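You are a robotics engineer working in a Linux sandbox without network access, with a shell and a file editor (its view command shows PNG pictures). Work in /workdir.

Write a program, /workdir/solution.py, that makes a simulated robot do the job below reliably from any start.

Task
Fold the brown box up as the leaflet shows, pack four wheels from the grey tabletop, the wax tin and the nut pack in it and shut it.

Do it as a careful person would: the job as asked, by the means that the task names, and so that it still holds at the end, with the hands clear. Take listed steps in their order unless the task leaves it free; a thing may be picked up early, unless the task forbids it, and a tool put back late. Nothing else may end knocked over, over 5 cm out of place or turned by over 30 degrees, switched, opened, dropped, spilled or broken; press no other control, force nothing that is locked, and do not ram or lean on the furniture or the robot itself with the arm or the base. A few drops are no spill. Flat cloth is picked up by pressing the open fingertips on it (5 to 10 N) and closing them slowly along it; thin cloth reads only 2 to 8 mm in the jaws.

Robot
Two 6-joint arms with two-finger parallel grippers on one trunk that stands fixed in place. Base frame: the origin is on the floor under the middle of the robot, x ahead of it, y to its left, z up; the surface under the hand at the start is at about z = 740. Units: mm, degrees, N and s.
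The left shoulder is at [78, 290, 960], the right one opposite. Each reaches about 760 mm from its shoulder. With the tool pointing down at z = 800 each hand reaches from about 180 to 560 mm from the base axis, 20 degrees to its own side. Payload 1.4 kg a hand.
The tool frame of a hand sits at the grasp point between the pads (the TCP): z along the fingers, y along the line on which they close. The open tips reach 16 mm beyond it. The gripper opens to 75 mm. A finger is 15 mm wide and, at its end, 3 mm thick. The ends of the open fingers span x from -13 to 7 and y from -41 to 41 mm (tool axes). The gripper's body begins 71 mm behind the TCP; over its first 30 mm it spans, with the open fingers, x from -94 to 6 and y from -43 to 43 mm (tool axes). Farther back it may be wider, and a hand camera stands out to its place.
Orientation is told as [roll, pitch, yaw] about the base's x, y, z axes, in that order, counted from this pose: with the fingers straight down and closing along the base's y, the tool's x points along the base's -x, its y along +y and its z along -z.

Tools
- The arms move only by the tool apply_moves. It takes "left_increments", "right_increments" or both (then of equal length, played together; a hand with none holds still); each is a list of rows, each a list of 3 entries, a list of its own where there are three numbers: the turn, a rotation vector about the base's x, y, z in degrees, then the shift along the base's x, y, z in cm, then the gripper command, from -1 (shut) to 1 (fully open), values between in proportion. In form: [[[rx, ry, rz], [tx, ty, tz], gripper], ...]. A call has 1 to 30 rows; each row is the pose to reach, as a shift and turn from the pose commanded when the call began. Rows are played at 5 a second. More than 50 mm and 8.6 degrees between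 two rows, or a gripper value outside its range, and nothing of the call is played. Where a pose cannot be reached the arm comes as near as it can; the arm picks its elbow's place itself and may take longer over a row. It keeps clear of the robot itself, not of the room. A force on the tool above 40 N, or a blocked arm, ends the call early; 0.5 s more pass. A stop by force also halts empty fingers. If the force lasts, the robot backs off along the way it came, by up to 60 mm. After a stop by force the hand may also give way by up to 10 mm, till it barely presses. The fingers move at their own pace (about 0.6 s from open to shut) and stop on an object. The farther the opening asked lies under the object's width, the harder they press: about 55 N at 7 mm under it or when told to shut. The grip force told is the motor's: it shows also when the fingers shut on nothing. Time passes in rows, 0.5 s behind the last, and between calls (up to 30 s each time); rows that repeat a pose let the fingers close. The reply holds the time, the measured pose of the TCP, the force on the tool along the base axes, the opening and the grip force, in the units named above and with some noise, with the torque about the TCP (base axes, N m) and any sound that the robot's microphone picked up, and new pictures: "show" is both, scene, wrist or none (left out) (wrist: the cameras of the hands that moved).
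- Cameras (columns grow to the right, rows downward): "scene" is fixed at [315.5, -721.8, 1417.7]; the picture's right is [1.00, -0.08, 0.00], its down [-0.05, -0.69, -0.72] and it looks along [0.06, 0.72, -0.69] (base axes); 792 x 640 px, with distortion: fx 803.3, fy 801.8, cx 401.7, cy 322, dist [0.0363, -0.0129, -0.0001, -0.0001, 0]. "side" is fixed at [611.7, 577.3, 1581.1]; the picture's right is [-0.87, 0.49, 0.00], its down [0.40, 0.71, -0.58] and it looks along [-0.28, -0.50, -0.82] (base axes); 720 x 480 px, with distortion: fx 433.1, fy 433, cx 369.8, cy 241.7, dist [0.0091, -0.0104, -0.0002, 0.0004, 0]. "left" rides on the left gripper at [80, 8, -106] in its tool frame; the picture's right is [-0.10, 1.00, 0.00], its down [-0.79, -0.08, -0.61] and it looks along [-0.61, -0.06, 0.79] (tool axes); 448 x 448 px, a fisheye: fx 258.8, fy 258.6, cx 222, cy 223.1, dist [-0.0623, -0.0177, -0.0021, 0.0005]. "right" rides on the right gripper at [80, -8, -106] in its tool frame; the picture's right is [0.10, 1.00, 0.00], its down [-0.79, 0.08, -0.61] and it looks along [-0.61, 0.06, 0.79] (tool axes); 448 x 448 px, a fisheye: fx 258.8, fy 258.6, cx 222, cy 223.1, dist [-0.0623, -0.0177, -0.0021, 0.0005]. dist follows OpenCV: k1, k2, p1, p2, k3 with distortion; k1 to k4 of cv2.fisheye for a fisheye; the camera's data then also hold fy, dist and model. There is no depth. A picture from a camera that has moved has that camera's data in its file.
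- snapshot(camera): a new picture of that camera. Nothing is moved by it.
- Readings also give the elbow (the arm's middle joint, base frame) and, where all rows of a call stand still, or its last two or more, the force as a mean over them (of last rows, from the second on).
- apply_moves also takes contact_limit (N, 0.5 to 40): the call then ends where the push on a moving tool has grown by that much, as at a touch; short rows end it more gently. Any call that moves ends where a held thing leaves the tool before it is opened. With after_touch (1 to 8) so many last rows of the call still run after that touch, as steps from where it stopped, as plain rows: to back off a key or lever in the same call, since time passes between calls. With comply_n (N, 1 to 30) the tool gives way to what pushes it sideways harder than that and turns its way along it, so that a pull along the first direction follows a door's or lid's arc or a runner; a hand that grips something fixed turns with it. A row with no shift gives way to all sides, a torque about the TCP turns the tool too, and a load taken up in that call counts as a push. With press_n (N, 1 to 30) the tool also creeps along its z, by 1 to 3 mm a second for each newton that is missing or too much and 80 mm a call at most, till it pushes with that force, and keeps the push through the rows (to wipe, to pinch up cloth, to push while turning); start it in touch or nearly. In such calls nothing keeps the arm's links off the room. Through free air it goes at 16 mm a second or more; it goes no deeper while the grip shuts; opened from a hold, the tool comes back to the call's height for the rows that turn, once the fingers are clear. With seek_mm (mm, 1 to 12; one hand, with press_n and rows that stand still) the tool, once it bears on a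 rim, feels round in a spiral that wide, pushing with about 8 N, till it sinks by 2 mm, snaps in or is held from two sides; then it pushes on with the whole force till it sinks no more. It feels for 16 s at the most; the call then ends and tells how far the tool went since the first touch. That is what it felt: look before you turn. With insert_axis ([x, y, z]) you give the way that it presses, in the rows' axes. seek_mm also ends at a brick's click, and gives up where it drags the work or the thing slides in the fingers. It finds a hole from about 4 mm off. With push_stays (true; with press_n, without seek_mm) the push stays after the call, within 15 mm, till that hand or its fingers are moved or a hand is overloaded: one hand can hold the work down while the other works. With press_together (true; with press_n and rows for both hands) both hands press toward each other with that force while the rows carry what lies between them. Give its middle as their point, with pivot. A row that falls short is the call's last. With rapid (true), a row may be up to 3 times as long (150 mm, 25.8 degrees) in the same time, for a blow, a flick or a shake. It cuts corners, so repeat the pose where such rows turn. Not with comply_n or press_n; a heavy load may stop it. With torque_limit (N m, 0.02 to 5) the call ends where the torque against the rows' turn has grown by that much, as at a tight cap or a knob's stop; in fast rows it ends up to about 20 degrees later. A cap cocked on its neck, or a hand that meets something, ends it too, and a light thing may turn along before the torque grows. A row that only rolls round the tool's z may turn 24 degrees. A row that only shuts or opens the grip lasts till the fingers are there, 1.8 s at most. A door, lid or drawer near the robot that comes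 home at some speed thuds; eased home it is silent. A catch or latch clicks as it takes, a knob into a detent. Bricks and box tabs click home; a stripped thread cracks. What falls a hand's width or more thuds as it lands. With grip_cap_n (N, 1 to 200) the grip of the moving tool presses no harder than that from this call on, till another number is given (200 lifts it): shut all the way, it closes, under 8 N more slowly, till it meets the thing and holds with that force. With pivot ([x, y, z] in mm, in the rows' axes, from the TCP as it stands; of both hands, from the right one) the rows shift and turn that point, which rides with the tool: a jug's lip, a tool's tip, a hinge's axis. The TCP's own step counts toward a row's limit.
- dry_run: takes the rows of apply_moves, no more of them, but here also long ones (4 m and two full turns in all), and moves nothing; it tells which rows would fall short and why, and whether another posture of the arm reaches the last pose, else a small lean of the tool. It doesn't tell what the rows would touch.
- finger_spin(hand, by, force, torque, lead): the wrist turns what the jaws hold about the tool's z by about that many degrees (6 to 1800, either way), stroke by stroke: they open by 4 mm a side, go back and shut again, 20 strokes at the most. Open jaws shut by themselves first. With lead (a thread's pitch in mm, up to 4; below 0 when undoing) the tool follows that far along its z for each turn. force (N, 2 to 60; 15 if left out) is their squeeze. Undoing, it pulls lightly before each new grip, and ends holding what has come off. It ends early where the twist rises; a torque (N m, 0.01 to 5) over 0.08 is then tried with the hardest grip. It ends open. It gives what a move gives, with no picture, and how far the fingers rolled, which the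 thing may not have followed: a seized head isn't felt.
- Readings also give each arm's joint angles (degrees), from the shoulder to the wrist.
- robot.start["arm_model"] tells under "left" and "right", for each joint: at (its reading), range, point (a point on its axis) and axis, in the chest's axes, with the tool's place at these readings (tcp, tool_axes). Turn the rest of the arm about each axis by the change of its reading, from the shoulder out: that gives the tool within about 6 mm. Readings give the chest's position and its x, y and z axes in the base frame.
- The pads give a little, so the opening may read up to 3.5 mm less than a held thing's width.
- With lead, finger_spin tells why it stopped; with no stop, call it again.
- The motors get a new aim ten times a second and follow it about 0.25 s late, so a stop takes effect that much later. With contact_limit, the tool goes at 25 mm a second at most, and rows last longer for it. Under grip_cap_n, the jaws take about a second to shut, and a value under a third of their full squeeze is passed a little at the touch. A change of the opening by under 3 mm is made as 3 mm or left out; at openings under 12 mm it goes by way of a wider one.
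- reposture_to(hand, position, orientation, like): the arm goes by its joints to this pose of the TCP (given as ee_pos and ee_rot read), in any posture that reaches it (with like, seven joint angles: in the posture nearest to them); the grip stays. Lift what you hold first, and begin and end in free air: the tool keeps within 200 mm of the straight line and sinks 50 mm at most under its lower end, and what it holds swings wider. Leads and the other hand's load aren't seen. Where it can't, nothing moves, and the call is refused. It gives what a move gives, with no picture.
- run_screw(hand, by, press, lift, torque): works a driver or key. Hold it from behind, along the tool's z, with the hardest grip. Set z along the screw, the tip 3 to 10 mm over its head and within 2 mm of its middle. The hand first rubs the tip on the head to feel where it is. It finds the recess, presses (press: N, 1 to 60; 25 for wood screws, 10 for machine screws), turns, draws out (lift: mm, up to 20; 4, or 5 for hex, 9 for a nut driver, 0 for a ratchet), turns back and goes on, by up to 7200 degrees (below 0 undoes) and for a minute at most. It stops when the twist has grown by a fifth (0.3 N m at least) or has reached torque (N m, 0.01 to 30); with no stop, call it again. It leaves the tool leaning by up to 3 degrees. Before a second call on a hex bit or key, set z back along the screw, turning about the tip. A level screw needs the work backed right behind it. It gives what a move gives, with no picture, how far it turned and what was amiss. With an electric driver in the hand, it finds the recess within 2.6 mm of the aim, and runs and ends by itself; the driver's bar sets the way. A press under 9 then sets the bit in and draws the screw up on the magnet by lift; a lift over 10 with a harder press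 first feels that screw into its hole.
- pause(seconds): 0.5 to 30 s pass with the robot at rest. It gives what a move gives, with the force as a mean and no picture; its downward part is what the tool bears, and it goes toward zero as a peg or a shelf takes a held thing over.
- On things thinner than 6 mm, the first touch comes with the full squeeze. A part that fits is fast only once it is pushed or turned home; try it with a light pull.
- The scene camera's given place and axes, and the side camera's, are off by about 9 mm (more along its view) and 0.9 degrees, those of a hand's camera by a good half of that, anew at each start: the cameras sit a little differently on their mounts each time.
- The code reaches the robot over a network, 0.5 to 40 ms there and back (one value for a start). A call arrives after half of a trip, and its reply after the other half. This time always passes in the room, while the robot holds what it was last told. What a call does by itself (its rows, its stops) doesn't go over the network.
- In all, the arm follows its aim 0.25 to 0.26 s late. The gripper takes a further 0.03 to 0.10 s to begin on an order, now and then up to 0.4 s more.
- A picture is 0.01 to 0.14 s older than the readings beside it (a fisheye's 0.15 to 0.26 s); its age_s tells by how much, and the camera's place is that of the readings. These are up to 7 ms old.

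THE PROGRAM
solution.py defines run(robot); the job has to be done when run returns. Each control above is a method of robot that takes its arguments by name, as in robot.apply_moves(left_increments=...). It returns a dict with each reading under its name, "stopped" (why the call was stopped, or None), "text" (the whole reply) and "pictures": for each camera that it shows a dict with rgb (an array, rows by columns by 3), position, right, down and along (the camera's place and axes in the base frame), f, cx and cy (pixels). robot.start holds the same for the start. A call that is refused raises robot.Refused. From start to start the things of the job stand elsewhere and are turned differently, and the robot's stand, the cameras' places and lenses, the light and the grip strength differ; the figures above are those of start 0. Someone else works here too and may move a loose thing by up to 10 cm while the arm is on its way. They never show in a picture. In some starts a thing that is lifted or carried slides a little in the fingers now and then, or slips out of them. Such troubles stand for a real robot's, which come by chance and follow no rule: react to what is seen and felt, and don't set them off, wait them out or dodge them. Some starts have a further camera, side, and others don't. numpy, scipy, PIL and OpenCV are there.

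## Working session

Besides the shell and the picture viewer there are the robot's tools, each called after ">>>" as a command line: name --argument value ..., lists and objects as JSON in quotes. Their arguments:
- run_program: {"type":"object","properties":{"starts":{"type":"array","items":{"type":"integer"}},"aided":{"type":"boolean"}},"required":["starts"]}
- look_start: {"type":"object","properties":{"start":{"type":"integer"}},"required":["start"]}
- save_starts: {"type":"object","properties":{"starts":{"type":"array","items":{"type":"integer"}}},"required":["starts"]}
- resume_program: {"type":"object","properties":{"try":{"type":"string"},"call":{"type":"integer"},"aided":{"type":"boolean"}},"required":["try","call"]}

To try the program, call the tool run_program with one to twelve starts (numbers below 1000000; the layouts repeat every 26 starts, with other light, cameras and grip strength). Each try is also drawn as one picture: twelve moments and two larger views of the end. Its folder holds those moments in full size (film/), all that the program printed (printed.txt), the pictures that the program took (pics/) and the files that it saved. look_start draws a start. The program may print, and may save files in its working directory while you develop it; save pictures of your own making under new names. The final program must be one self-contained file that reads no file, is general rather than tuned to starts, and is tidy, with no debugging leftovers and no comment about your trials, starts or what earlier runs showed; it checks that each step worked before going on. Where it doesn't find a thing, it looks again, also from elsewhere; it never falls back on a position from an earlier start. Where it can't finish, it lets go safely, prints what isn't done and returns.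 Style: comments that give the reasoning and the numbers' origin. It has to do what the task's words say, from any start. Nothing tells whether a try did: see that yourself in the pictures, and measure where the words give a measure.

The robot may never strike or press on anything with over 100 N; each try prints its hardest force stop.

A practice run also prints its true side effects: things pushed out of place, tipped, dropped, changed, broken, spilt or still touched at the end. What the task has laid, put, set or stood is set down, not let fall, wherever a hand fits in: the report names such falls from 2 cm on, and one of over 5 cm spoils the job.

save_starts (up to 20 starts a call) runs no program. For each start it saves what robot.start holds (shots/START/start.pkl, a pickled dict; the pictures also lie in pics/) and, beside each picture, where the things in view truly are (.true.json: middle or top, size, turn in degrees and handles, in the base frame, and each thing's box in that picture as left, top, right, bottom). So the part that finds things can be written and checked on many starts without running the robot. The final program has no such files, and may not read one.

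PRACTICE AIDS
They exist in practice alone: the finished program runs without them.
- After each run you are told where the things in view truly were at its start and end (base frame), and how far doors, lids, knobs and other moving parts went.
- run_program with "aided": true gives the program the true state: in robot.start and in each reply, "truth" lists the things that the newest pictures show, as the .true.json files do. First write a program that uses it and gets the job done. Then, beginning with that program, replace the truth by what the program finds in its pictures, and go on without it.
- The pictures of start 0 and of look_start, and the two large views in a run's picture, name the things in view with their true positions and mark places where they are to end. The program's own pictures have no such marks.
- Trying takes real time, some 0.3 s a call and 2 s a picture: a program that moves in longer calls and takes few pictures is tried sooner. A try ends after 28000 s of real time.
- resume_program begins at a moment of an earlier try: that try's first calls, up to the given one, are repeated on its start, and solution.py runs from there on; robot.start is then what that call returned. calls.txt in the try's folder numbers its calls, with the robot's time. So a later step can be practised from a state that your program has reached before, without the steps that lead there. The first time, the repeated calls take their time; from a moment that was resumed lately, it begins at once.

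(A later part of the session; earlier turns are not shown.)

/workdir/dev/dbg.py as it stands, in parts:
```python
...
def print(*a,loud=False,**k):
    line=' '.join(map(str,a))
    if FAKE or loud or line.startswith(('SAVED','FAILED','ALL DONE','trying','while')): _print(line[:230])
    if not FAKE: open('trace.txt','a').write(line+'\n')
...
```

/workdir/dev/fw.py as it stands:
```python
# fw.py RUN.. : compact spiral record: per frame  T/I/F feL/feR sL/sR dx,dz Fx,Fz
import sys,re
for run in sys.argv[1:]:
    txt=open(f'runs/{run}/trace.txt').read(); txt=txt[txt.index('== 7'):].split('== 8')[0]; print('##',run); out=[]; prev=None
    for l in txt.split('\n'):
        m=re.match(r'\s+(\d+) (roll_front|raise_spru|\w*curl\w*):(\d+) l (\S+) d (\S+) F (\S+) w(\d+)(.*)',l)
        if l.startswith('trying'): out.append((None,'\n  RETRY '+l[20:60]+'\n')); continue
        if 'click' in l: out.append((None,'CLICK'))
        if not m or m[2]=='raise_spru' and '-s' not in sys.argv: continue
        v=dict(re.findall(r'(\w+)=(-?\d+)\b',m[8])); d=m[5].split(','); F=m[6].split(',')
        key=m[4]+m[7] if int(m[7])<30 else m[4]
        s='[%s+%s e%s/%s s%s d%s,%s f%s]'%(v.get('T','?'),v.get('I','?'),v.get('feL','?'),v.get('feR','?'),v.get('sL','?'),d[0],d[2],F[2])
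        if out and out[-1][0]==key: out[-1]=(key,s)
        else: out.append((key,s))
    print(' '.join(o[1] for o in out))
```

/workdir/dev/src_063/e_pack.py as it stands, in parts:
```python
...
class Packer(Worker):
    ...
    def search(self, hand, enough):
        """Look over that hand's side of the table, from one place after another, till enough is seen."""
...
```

```bash
cd /workdir && for s in 50 62 67; do echo "#### $s"; grep -n -B7 -A12 "^trying" runs/063_start$s/trace.txt | cut -c1-150 | grep -v "let_go"; done; for r in runs/063_*; do echo $r $(grep "inside" $r/trace.txt | tail -1 | cut -c1-200); done
```

```text
#### 50
14-== 1 make room for folding (real 50)
15-  0 look_at:1043 l 90,232,1 d 0,-4,2 F 2,0,2 w75 box=340,-42,742,7,0
16-  pick wheel 412,191 0,340,20,75
17-  0 pick:1161 l 101,222,71 d -1,-0,-2 F -3,0,-0 w75 box=340,-42,742,7,0
18-  0 pick:1171 l 102,220,36 d 0,0,-2 F -3,1,2 w75 
19-  0 pick:1172 l 102,220,1 d -2,0,-1 F -1,0,1 w75 
20-  0 pick:1175 l 102,220,1 d -2,-0,-1 F -0,1,1 w0 
21:trying again, since the wheel is not between the jaws
25-  0 look_at:1043 l 90,232,1 d 1,1,1 F 2,-0,2 w75 box=340,-42,742,7,0
26-  pick wheel 316,186 0,330,20,75
27-  0 pick:1161 l 6,228,71 d -2,1,-1 F -0,1,2 w75 box=340,-42,742,7,0
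28-  0 pick:1171 l 6,226,36 d -1,2,-1 F 1,-0,2 w75 
29-  0 pick:1172 l 6,226,1 d -2,2,-2 F 0,0,1 w75 
30-  0 pick:1175 l 6,226,1 d -3,2,-3 F 0,-0,2 w56 
31-  0 pick:1179 l 6,226,71 d 0,0,2 F 0,0,-2 w56 
32-  0 park:1216 l 6,283,71 d -2,-1,-2 F -1,-1,2 w56 
33-  0 set_down:1187 l 6,283,36 d -2,0,-2 F -0,-1,1 w56 
#### 62
521-  inside [('whe', '-24,-58', 1), ('whe', '-32,58', 1), ('whe', '34,-57', 1), ('wax', '-27,6', 2), ('whe', '37,58', 2)]
522-  54 look_at:1043 r 203,-191,0 d 1,2,2 F 2,-0,1 w75 box=370,-25,741,-41,0 wR=91 T=84 beR=94 F=89 sR=89 I=95 fl=70 B=35
523-  pick nut pack 334,-406 0,340,20,75
524-  54 pick:1161 r 222,-314,70 d -2,-1,-1 F -1,1,2 w75 box=370,-25,741,-41,0 wR=91 T=84 F=89 beR=94 I=95 sL=89 sR=89 B=35
525-  54 pick:1171 r 219,-316,35 d -2,-1,-1 F -0,1,1 w75 
526-  54 pick:1172 r 219,-316,-0 d -1,-1,-1 F 0,0,3 w75 
527-  54 pick:1175 r 219,-316,-0 d -4,-1,-3 F -1,-1,1 w0 
528:trying again, since the nut pack is not between the jaws
532-  54 look_at:1043 l 0,-0,-0 d 1,3,-1 F 1,1,2 w72 box=370,-25,741,-41,0 T=84 I=95 F=89 sL=89 sR=89 beL=93 beR=94 B=36
533-  54 observe:1061 l -220,131,220 d -2,-0,1 F 3,1,1 w72 
534-  54 look_at:1043 r 0,-0,-0 d 3,1,-0 F 0,-0,2 w75 box=370,-25,741,-41,0 sR=89 T=84 beR=94 I=95 F=89 B=36 wR=91
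535-  54 observe:1061 r 171,-324,220 d -0,-2,2 F 3,3,2 w75 
536-  55 OBS 370,-23,-41 -> 370,-23,-41 err [0.1 1.9 0.4] 98% T=78/84 I=100/95
537-  inside [('whe', '-24,-58', 1), ('whe', '-32,58', 1), ('whe', '35,-57', 1), ('wax', '-27,6', 2), ('whe', '37,58', 2)]
538-  55 look_at:1043 r 203,-191,0 d -2,3,4 F 2,1,1 w75 box=370,-25,741,-41,0 wR=91 T=84 beR=94 sR=89 F=89 I=95 fl=70 B=35
539-  pick nut pack 246,-397 4,432,-8,75
540-  55 pick:1161 r 149,-365,69 d -3,-1,-1 F -1,0,1 w75 box=370,-25,741,-41,0 wR=91 T=84 F=89 I=95 beR=94 sL=89 sR=89 beL=93
#### 67
55-  set wax tin 375,-410 err -3,-8 z 753.0 tilt 0 short 0.0 slid 0,0,0
56-  0 look_at:1043 r 24,-268,0 d 4,-1,2 F -1,0,-1 w75 box=314,-47,741,12,0
57-  pick nut pack 591,-313 0,381,20,75
58-  0 pick:1161 r 207,-323,70 d 0,0,-0 F -6,2,0 w75 box=314,-47,741,12,0
59-  0 pick:1171 r 215,-324,35 d 1,0,1 F -8,1,1 w75 
60-  0 pick:1172 r 215,-324,0 d 0,1,2 F 1,-1,1 w75 
61-  0 pick:1175 r 215,-324,0 d -2,1,-4 F 1,-0,0 w0 
62:trying again, since the nut pack is not between the jaws
66-  0 look_at:1043 r 24,-268,0 d 2,-1,2 F 2,-1,0 w75 box=314,-47,741,12,0
67-  pick nut pack 633,-274 1,377,32,75
68-  0 pick:1161 r 257,-295,70 d -1,1,0 F -6,1,0 w75 box=314,-47,741,12,0
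69-  0 pick:1171 r 269,-293,35 d 1,1,-1 F 2,-1,0 w75 
70-  0 pick:1172 r 269,-293,0 d -2,1,1 F -1,-0,1 w75 
71-  0 pick:1175 r 269,-293,0 d -2,2,-2 F 2,-1,2 w51 
72-  0 pick:1179 r 269,-293,70 d 0,2,-3 F 0,-1,-2 w51 
73-  0 park:1216 r 16,-461,70 d 1,-0,-1 F 5,-3,-1 w51 
74-  0 set_down:1187 r 16,-461,35 d -1,-2,-2 F -0,0,2 w51 
runs/063_start49 inside [('whe', '-30,57', 1), ('whe', '37,58', 2), ('whe', '-27,-58', 2), ('whe', '36,-55', 2), ('wax', '-25,-5', 2), ('nut', '41,-4', 4)]
runs/063_start50 inside [('whe', '-30,-57', 1), ('whe', '-30,54', 2), ('whe', '39,-56', 2), ('whe', '38,56', 2), ('wax', '-26,1', 3), ('nut', '38,6', 3)]
runs/063_start51 inside [('whe', '-31,56', 2), ('whe', '35,59', 2), ('whe', '-30,-56', 2), ('whe', '37,-58', 2), ('nut', '38,4', 2), ('wax', '-25,2', 3)]
runs/063_start53 inside [('whe', '-27,-57', 1), ('whe', '35,-58', 1), ('whe', '34,59', 2), ('whe', '-23,57', 2), ('nut', '39,3', 2), ('wax', '-27,5', 3)]
runs/063_start55 inside [('whe', '-32,-56', 1), ('whe', '-34,57', 1), ('whe', '35,-60', 1), ('whe', '35,56', 2), ('nut', '39,4', 2), ('wax', '-25,-1', 3)]
runs/063_start57 inside [('whe', '-28,-56', 1), ('whe', '44,-60', 2), ('whe', '41,59', 2), ('whe', '-25,55', 2), ('wax', '-25,0', 4), ('nut', '39,2', 4)]
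runs/063_start60 inside [('whe', '-25,-58', 1), ('whe', '39,-58', 1), ('whe', '-23,57', 2), ('whe', '37,58', 3), ('nut', '41,-2', 3), ('wax', '-24,4', 3)]
runs/063_start62 inside [('whe', '-24,-58', 1), ('whe', '35,-57', 1), ('whe', '-32,58', 1), ('nut', '38,6', 2), ('whe', '37,58', 2), ('wax', '-26,5', 3)]
runs/063_start63 inside [('whe', '-29,-57', 1), ('whe', '37,-58', 2), ('whe', '-24,58', 2), ('nut', '39,4', 2), ('whe', '35,58', 2), ('wax', '-25,2', 3)]
runs/063_start64 inside [('whe', '-32,56', 1), ('whe', '33,-58', 1), ('whe', '-31,-58', 2), ('whe', '39,57', 2), ('wax', '-25,-1', 3), ('nut', '39,-1', 3)]
runs/063_start67 inside [('whe', '-29,57', 1), ('whe', '-31,-59', 1), ('whe', '36,-56', 2), ('whe', '37,58', 3), ('wax', '-23,4', 3), ('nut', '38,4', 5)]
runs/063_start72 inside [('nut', '40,4', 2), ('whe', '-29,-57', 2), ('whe', '29,-56', 2), ('whe', '38,57', 2), ('whe', '-25,56', 3), ('wax', '-21,-1', 4)]
```

```bash
cd /workdir && sed -n '42,135p' runs/063_start60/trace.txt | cut -c1-190; grep -n "force" runs/063_start60/trace.txt | cut -c1-160
```

```text
  set nut pack 335,-490 err 10,0 z 751.0 tilt 0 short 0.0 slid 0,0,0
  0 look_at:1043 r 163,-299,1 d 1,-2,0 F 3,1,2 w75 box=381,33,741,-24,0
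  0 clear_tabl:1234 r 94,-416,221 d 0,-0,-1 F -2,1,-1 w75 
== 2 slide the flat box into place (real 135)
  0 drag_blank:1389 l 55,0,15 d -2,0,-2 F 2,0,3 w75 
  0 drag_blank:1389 l 55,-0,-1 d -3,-0,6 F -2,0,4 w75 
  0 drag_blank:1389 l 55,-0,2 d -4,-0,1 F -1,0,8 w75 
  0 carry_box:1380 l 135,-57,2 d 46,-12,39 F -6,5,14 w75 
  0 relax:1349 l 55,-0,2 d 46,-12,39 F -6,5,14 w75 
trying again, since the left hand does not reach [479. -73. 765.]
  0 let_go:1017 l 57,-1,25 d 0,0,0 F 5,-1,1 w75  stopped in row 5 (left hand): the force on the tool passed its limit at 40 N (the readings are from after the stop); the commanded pose is no
while the left hand let go, a move was stopped: stopped in row 5 (left hand): the force on the tool passed its limit at 40 N (the readings are from after the stop); the commanded pose is now
  0 let_go:1017 l 57,-1,25 d 4,-1,0 F 9,-4,1 w75 
  0 let_go:1017 l 41,3,83 d 1,0,5 F 9,-3,1 w75 
  0 let_go:1018 l -226,191,220 d -1,-2,2 F 5,0,2 w75 
  resync left [ 2.   0.9 -2.3]
  0 let_go:1018 r 14,-359,221 d 1,0,0 F 0,1,-1 w75 
  0 look_at:1043 l 0,0,0 d -0,0,-0 F -4,1,-1 w75 box=423,-22,741,-27,0
  0 observe:1061 l -226,191,220 d -1,-1,-0 F 4,-0,1 w75 
  0 look_at:1043 r 0,0,0 d -5,-2,-7 F 1,-0,1 w75 box=423,-22,741,-27,0
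  0 observe:1061 r 14,-359,221 d 1,-1,1 F -2,0,-2 w75 
  1 OBS 421,-45,-24 -> 412,-15,-26 err [-10.6   7.    0.9] 99% 
== 3 fold the right side up (real 180)
  1 press:1318 l -0,20,15 d -1,1,2 F -0,1,1 w0 
  1 press:1318 l 0,20,-1 d -2,1,3 F -2,0,3 w0 
  1 press:1318 l 0,20,2 d -3,2,-4 F 5,0,13 w0 
  1 lift_back_:1470 r 127,-159,8 d 0,2,1 F 1,-0,2 w40 
  1 lift_back_:1471 r 126,-157,-0 d 0,-2,1 F -0,-1,6 w40 
  1 lift_back_:1472 r 123,-151,-0 d -1,2,2 F 0,-7,3 w40 
  1 lift_back_:1473 r 109,-151,39 d -2,6,1 F 5,-4,1 w40 
  1 lift_back_:1474 r 115,-176,34 d -2,-1,-2 F -2,-2,-1 w40 
  1 raise_righ:1480 r 104,-170,6 d -1,-2,-1 F -1,-1,1 w56 
  1 raise_righ:1481 r 104,-146,5 d 1,-2,-2 F -1,-1,3 w56 
  1 raise_righ:1482 r 111,-131,21 d 5,-1,-2 F 1,1,0 w4 
  1 raise_righ:1483 r 111,-131,21 d 5,-1,-2 F 1,0,-0 w4 
  1 relax:1349 r 116,-132,19 d 1,-1,-1 F -1,-0,1 w4 
  1 raise_righ:1485 l -8,37,48 d -4,-1,-2 F 7,1,-1 w0 
  1 raise_righ:1485 l -213,157,220 d -2,-0,-0 F 2,1,1 w75 
  1 raise_righ:1486 r 116,-114,29 d 0,-1,1 F -2,-3,3 w4 
  1 raise_righ:1487 r 116,-131,21 d 2,2,1 F -1,0,2 w2 
  1 raise_righ:1488 r 116,-131,21 d -0,-1,-2 F -0,0,1 w30 
  1 raise_righ:1488 r 116,-163,59 d -1,-1,-1 F 3,1,-2 w30 
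  1 look_at:1043 r 0,-91,13 d 3,0,2 F 2,2,0 w75 box=423,-20,742,-27,0 sR=43 beR=8
  1 observe:1061 r 51,-382,221 d -1,1,-4 F -2,0,-2 w75 
  2 OBS 412,-15,-26 -> 412,-13,-26 err [-10.6   6.7   1. ] 100% sR=40/43
  2 take_side:1434 r -0,-169,50 d 1,-1,-4 F 3,-2,1 w36 
  2 take_side:1436 r -0,-131,24 d -0,-1,-2 F -0,-2,5 w36 
  2 take_side:1437 r -0,-131,24 d 0,-0,-2 F -0,-1,1 w2 
  2 relax:1349 r 0,-131,22 d 0,0,-0 F -1,-2,4 w2 
  2 hold_right:1443 r 0,-111,29 d 2,2,3 F -1,-4,1 w2 
  2 carry_box:1380 r 43,-149,29 d -2,5,2 F -2,-2,1 w2 
  2 look_at:1043 l 0,0,0 d 1,2,-1 F 2,-2,0 w75 box=395,-52,742,-1,0 sR=83 beR=8
  2 observe:1061 l -95,275,221 d -0,-1,-1 F -3,-0,-2 w75 
  3 OBS 385,-55,0 -> 384,-45,-0 err [-11.4   6.7   0.6] 98% 
  3 set_side:1455 r 2,-93,24 d 2,5,0 F -1,-3,5 w2 
  3 set_side:1456 r 2,-119,30 d 2,0,3 F 4,3,-0 w2 
  3 set_side:1457 r 2,-119,30 d 1,-0,3 F 2,1,-1 w30 
  3 set_side:1457 r -10,-121,78 d 1,-1,1 F 1,-2,-2 w30 
  3 set_side:1457 r -91,-335,221 d 1,1,3 F 0,2,-3 w75 
  3 look_at:1043 l 38,-80,19 d 2,2,0 F -5,6,-2 w75 box=395,-60,742,-1,0 sR=83 beR=-3
  3 observe:1061 l -95,265,220 d -2,-1,0 F 4,-2,1 w75 
  3 look_at:1043 r 38,-80,19 d -3,2,-1 F -0,-1,1 w75 box=395,-60,742,-1,0 sR=83 beR=-3
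  3 observe:1061 r -91,-335,221 d -1,2,2 F -0,2,-1 w75 
  4 OBS 384,-45,-0 -> 384,-53,0 err [-11.2   7.2   1.2] 100% sR=81/83 beR=-1/-3
== 4 fold the left side up (real 340)
  4 take_side:1434 r -0,-124,76 d -3,0,-3 F 1,-1,1 w36 
  4 take_side:1436 r 0,-116,26 d -1,-1,-2 F 1,-0,1 w36 
  4 take_side:1437 r 0,-116,26 d -1,-0,-2 F 1,0,3 w2 
  4 relax:1349 r -1,-116,24 d 0,-0,-0 F 0,-0,4 w2 
  4 tip_box:1398 r 6,-116,50 d -1,1,-3 F -3,-0,1 w2 
  4 raise_left:1507 l -45,190,7 d -0,2,-1 F -0,2,2 w75 
  4 raise_left:1508 l -45,140,6 d -0,2,-1 F -1,1,3 w75 
  4 raise_left:1509 r -1,-116,24 d 6,1,18 F 2,-1,13 w2 
  4 raise_left:1510 l -35,129,19 d 1,-0,-2 F -2,0,3 w0 
  4 raise_left:1511 l -35,129,19 d 1,-0,-2 F -1,1,2 w0 
trying again, since the left hand does not hold the left side
  4 let_go:1017 l -35,129,19 d 1,0,-2 F -1,-0,0 w20 
  4 let_go:1017 l -63,167,57 d -2,0,-1 F 2,-2,-4 w20 
  4 let_go:1018 l -93,273,220 d -1,-0,2 F 1,1,-2 w73 
  4 let_go:1017 r -1,-116,24 d 2,1,7 F -1,-0,1 w22 
  4 let_go:1017 r -15,-125,81 d -0,2,-1 F -1,1,-2 w22 
  4 let_go:1018 r -95,-327,221 d -1,-1,-0 F -3,1,-3 w75 
  4 look_at:1043 l -0,95,0 d 1,4,-2 F -0,1,2 w73 box=403,-57,742,-2,0
  4 observe:1061 l -93,273,220 d -2,1,3 F -1,-1,-2 w73 
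  4 look_at:1043 r -0,95,0 d 3,-1,1 F 1,-0,0 w75 box=403,-57,742,-2,0 sR=79
  4 observe:1061 r -95,-327,221 d -1,-1,0 F 3,-0,0 w75 
  5 OBS 384,-53,0 -> 392,-49,-1 err [-11.1   7.6   0.8] 99% sL=0/-0
  5 take_side:1434 r 0,-124,75 d -6,-3,-1 F 1,-1,2 w36 
  5 take_side:1436 r -0,-116,26 d -2,-2,-1 F -1,-1,2 w36 
  5 take_side:1437 r -0,-116,26 d -2,-1,-1 F -0,-0,2 w2 
  5 relax:1349 r -2,-117,25 d 1,-1,1 F 0,-0,1 w2 
  5 tip_box:1398 r 5,-117,51 d -0,-0,0 F -3,1,0 w2 
  5 raise_left:1507 l -45,190,7 d -2,-1,-3 F -0,2,2 w73 
  5 raise_left:1508 l -45,140,6 d -2,1,-1 F -2,2,2 w73 
52:  0 let_go:1017 l 57,-1,25 d 0,0,0 F 5,-1,1 w75  stopped in row 5 (left hand): the force on the tool passed its limit at 40 N (the readings are from after th
53:while the left hand let go, a move was stopped: stopped in row 5 (left hand): the force on the tool passed its limit at 40 N (the readings are from after the
```

View /workdir/runs/063_start60/film.png

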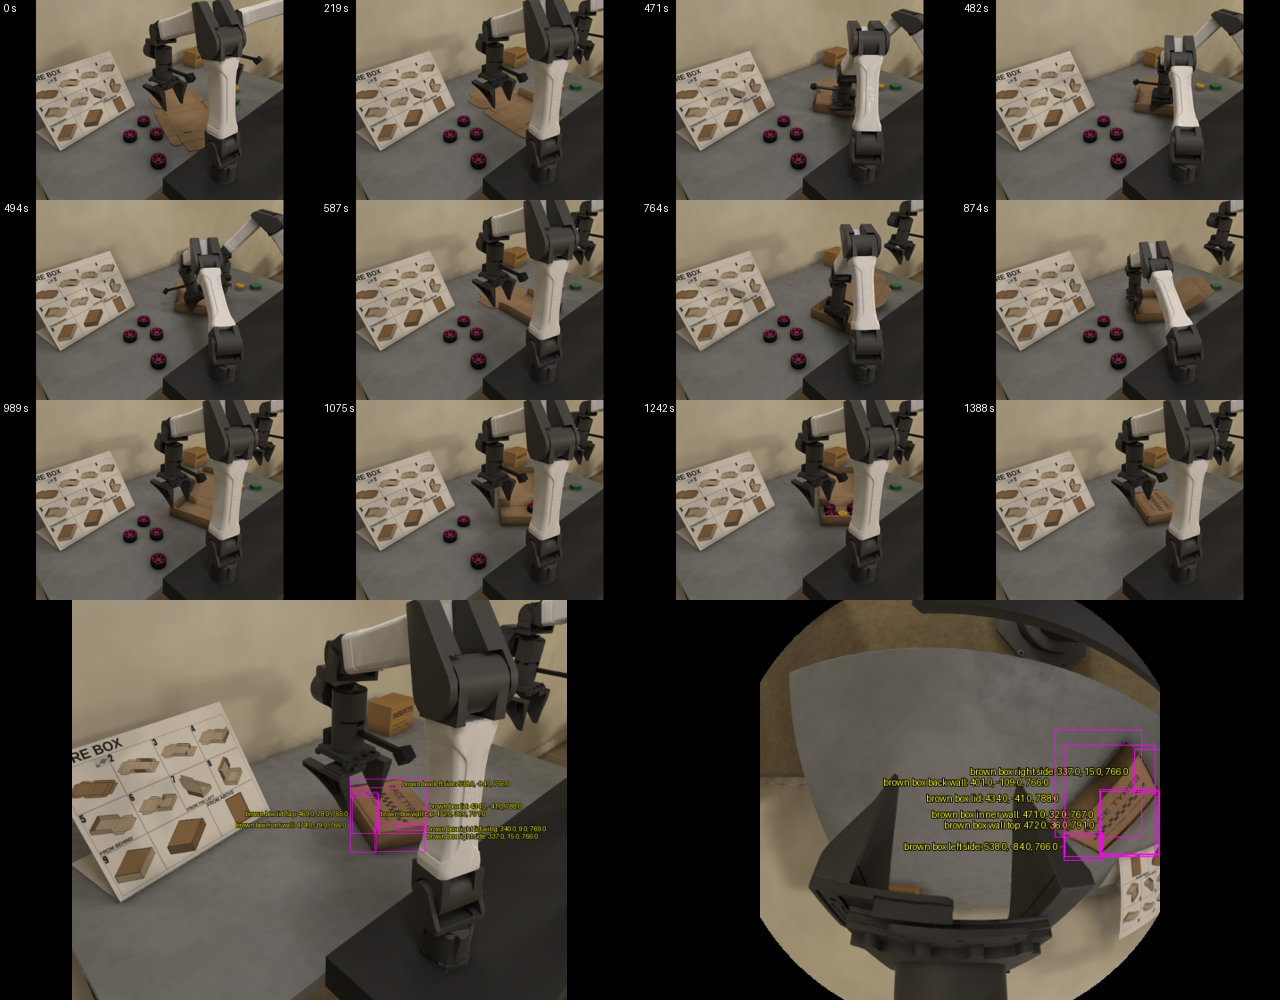

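```bash
cd /workdir && for f in runs/05[359]_*/trace.txt runs/053_*/printed.txt runs/063_*/trace.txt; do [ -f $f ] && grep -H -E "(pick|park|put_in|set_down):[0-9]+ .*left the tool|slipped out" $f | sed -E 's/ d .* (w[0-9]+) .*(row [0-9]+).*/ \1 \2/; s/runs.//; s/.trace.txt//' | cut -c1-120; done; echo; grep -h "  set " runs/059_*/trace.txt runs/063_*/trace.txt | awk '{print $(NF-4), $NF}' | grep -v "^0 " | head; grep -h "  set " runs/063_*/trace.txt | python3 -c "
import sys,re,numpy as np
S=[list(map(float,re.search(r'slid (\S+)',l)[1].split(','))) for l in sys.stdin]; S=np.array(S); n=np.linalg.norm(S,axis=1); print(len(S),np.sort(n)[-12:])"; grep -h "OBS" runs/063_*/trace.txt | python3 -c "
import sys,re,numpy as np
L=[l for l in sys.stdin]; sh=[int(re.search(r'(\d+)%',l)[1]) for l in L]; print(len(L),sorted(sh)[:12])
d=[(np.linalg.norm(np.array(eval(m[1]))[:2]-eval(m[2])[:2]),l[:90]) for l in L for m in [re.search(r'OBS (\S+) -> (\S+)',l)]]
for a in sorted(d)[-6:]: print(a)"
```

```text
063_start49:  0 park:1216 r 227,-379,94 w11 row 23
063_start49:  48 put_in:1255 r 283,-201,95 w20 row 4
063_start64:  59 pick:1179 r 240,-283,94 w28 row 4
063_start72:  0 park:1216 r 284,-217,96 w24 row 1
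063_start72:  50 pick:1179 r 310,-346,91 w20 row 4

30 3,1,-1
121 [ 5.38516481  5.47722558  5.47722558  6.32455532  6.32455532  6.32455532
  6.40312424  7.34846923  7.68114575  7.68114575  8.54400375 10.81665383]
389 [74, 75, 75, 75, 76, 76, 76, 77, 78, 79, 79, 80]
(np.float64(17.4928556845359), '  1 OBS 360,-45,3 -> 369,-30,3 err [-7.   0.5  0.2] 99% \n')
(np.float64(27.018512172212592), '  1 OBS 440,-45,-32 -> 423,-24,-32 err [-11.8   1.3  -0.4] 99% \n')
(np.float64(31.32091952673165), '  1 OBS 421,-45,-24 -> 412,-15,-26 err [-10.6   7.    0.9] 99% \n')
(np.float64(31.78049716414141), '  1 OBS 366,-45,0 -> 379,-74,1 err [-0.6  1.   0. ] 100% \n')
(np.float64(34.713109915419565), '  1 OBS 383,-45,-7 -> 406,-19,-7 err [2.7 4.9 0.9] 98% \n')
(np.float64(48.38388161361178), '  1 OBS 376,-45,-4 -> 361,-91,-7 err [-3.6  3.3  0.1] 100% \n')
```

```bash
cd /workdir && python3 dev/fw.py 063_start49 063_start57 063_start60 063_start64 | cut -c1-900; for r in runs/063_*; do echo -n "$r "; sed -n '/== 7/,/== 8/p' $r/trace.txt | grep -c "lock_front"; done | tr '\n' ' '; echo; grep -h "click" runs/063_*/trace.txt | sed -E 's/ d .* (w[0-9]+)/ \1/' | cut -c1-80; ls runs/063_start49/pics | tail -12; ls runs/063_start49/pics | wc -l
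```

```text
## 063_start49
[11+8 e92/96 s80 d-1,-1 f4] [19+12 e96/110 s80 d0,-1 f5] [31+13 e96/111 s80 d-1,-2 f5] [45+14 e98/111 s80 d-2,-4 f6] [56+17 e99/111 s83 d-3,-3 f7] [59+23 e99/109 s84 d-4,0 f8] [61+32 e98/105 s85 d-1,3 f9] [64+40 e96/98 s86 d5,4 f9] [74+44 e94/95 s88 d3,2 f8] [81+57 e93/93 s88 d3,-2 f8] [85+67 e90/90 s89 d2,-3 f5] [90+71 e90/90 s89 d2,-4 f3] [78+89 e90/91 s89 d3,-3 f2] [70+105 e90/90 s88 d3,-3 f0] [70+105 e90/90 s88 d2,-5 f1] [69+111 e90/90 s88 d2,-4 f1] CLICK
## 063_start57
[12+9 e92/99 s78 d-2,-5 f2] [20+12 e95/111 s78 d-3,-4 f4] [36+12 e97/112 s78 d-3,-5 f4] [49+12 e100/112 s80 d-5,-6 f6] [65+8 e101/110 s84 d3,-1 f3] [66+11 e100/107 s84 d9,5 f5] [71+18 e100/101 s86 d8,4 f5] [79+21 e100/99 s89 d3,4 f8] [74+40 e98/98 s89 d1,4 f9] [91+54 e92/91 s89 d0,-9 f-1] [94+58 e91/90 s90 d0,0 f-0] [90+69 e90/90 s89 d-1,-3 f2] [75+95 e90/90 s88 d-2,-4 f1] [69+105 e91/90 s88 d-2,-5 f3] [68+112 e90/90 s88 d-1,-4 f-1] CLICK
## 063_start60
[13+10 e94/105 s79 d-2,-4 f3] [22+12 e96/112 s79 d-2,-5 f3] [35+12 e96/112 s79 d-3,-6 f5] [46+12 e99/114 s80 d-5,-5 f5] [58+14 e100/113 s83 d-6,-5 f6] [59+17 e100/112 s83 d-8,1 f8] [63+23 e101/109 s84 d1,5 f6] [67+32 e101/102 s86 d4,4 f10] [68+46 e98/98 s88 d2,3 f12] [85+56 e93/93 s89 d2,-5 f4] [86+62 e93/92 s89 d2,-1 f4] [89+70 e91/91 s89 d1,-3 f4] [82+81 e92/91 s89 d3,-2 f3] [71+102 e90/90 s88 d2,-4 f3] [67+113 e90/90 s88 d3,-3 f-0] CLICK
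## 063_start64
[10+8 e91/93 s81 d-1,-3 f1] [19+12 e96/108 s81 d-1,-3 f4] [32+12 e97/111 s81 d-2,-4 f4] [46+12 e98/111 s81 d-4,-5 f3] [60+14 e99/111 s83 d-4,-6 f7] [62+17 e99/109 s84 d-6,0 f8] [65+22 e100/106 s85 d4,6 f6] [67+33 e99/100 s86 d4,5 f8] [67+47 e97/97 s88 d3,4 f12] [80+62 e93/93 s88 d2,-7 f4] [82+68 e91/91 s89 d2,-1 f1] [86+73 e90/90 s89 d2,-5 f4] [80+86 e90/91 s88 d3,-4 f3] [70+105 e90/90 s88 d2,-3 f0] [70+105 e90/90 s88 d1,-6 f2] [68+112 e90/90 s88 d1,-5 f0] CLICK
runs/063_start49 19 runs/063_start50 15 runs/063_start51 15 runs/063_start53 19 runs/063_start55 15 runs/063_start57 15 runs/063_start60 15 runs/063_start62 19 runs/063_start63 19 runs/063_start64 15 runs/063_start67 15 runs/063_start72 15 
  29 lock_front:1645 l -81,24,16 w14  heard: click, click
  36 lock_front:1642 r -78,-90,52 w0  heard: click, click
  40 lock_front:1642 r -78,-90,52 w0  heard: click, click
  32 lock_front:1645 l -84,21,15 w14  heard: click, click
  41 lock_front:1642 r -78,-90,52 w0  heard: click, click
  43 lock_front:1645 l -85,22,16 w14  heard: click, click
  42 lock_front:1642 r -78,-90,52 w0  heard: click, click
  34 lock_front:1645 l -82,20,16 w14  heard: click, click
  37 lock_front:1645 l -81,24,16 w14  heard: click, click
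  40 lock_front:1642 r -78,-90,52 w0  heard: click, click
  39 lock_front:1642 r -78,-90,52 w0  heard: click, click
  31 lock_front:1642 r -78,-90,52 w0  heard: click, click
653_left.json
653_left.png
655_right.json
655_right.png
679_scene.json
679_scene.png
680_side.json
680_side.png
681_left.json
681_left.png
683_right.json
683_right.png
406
```

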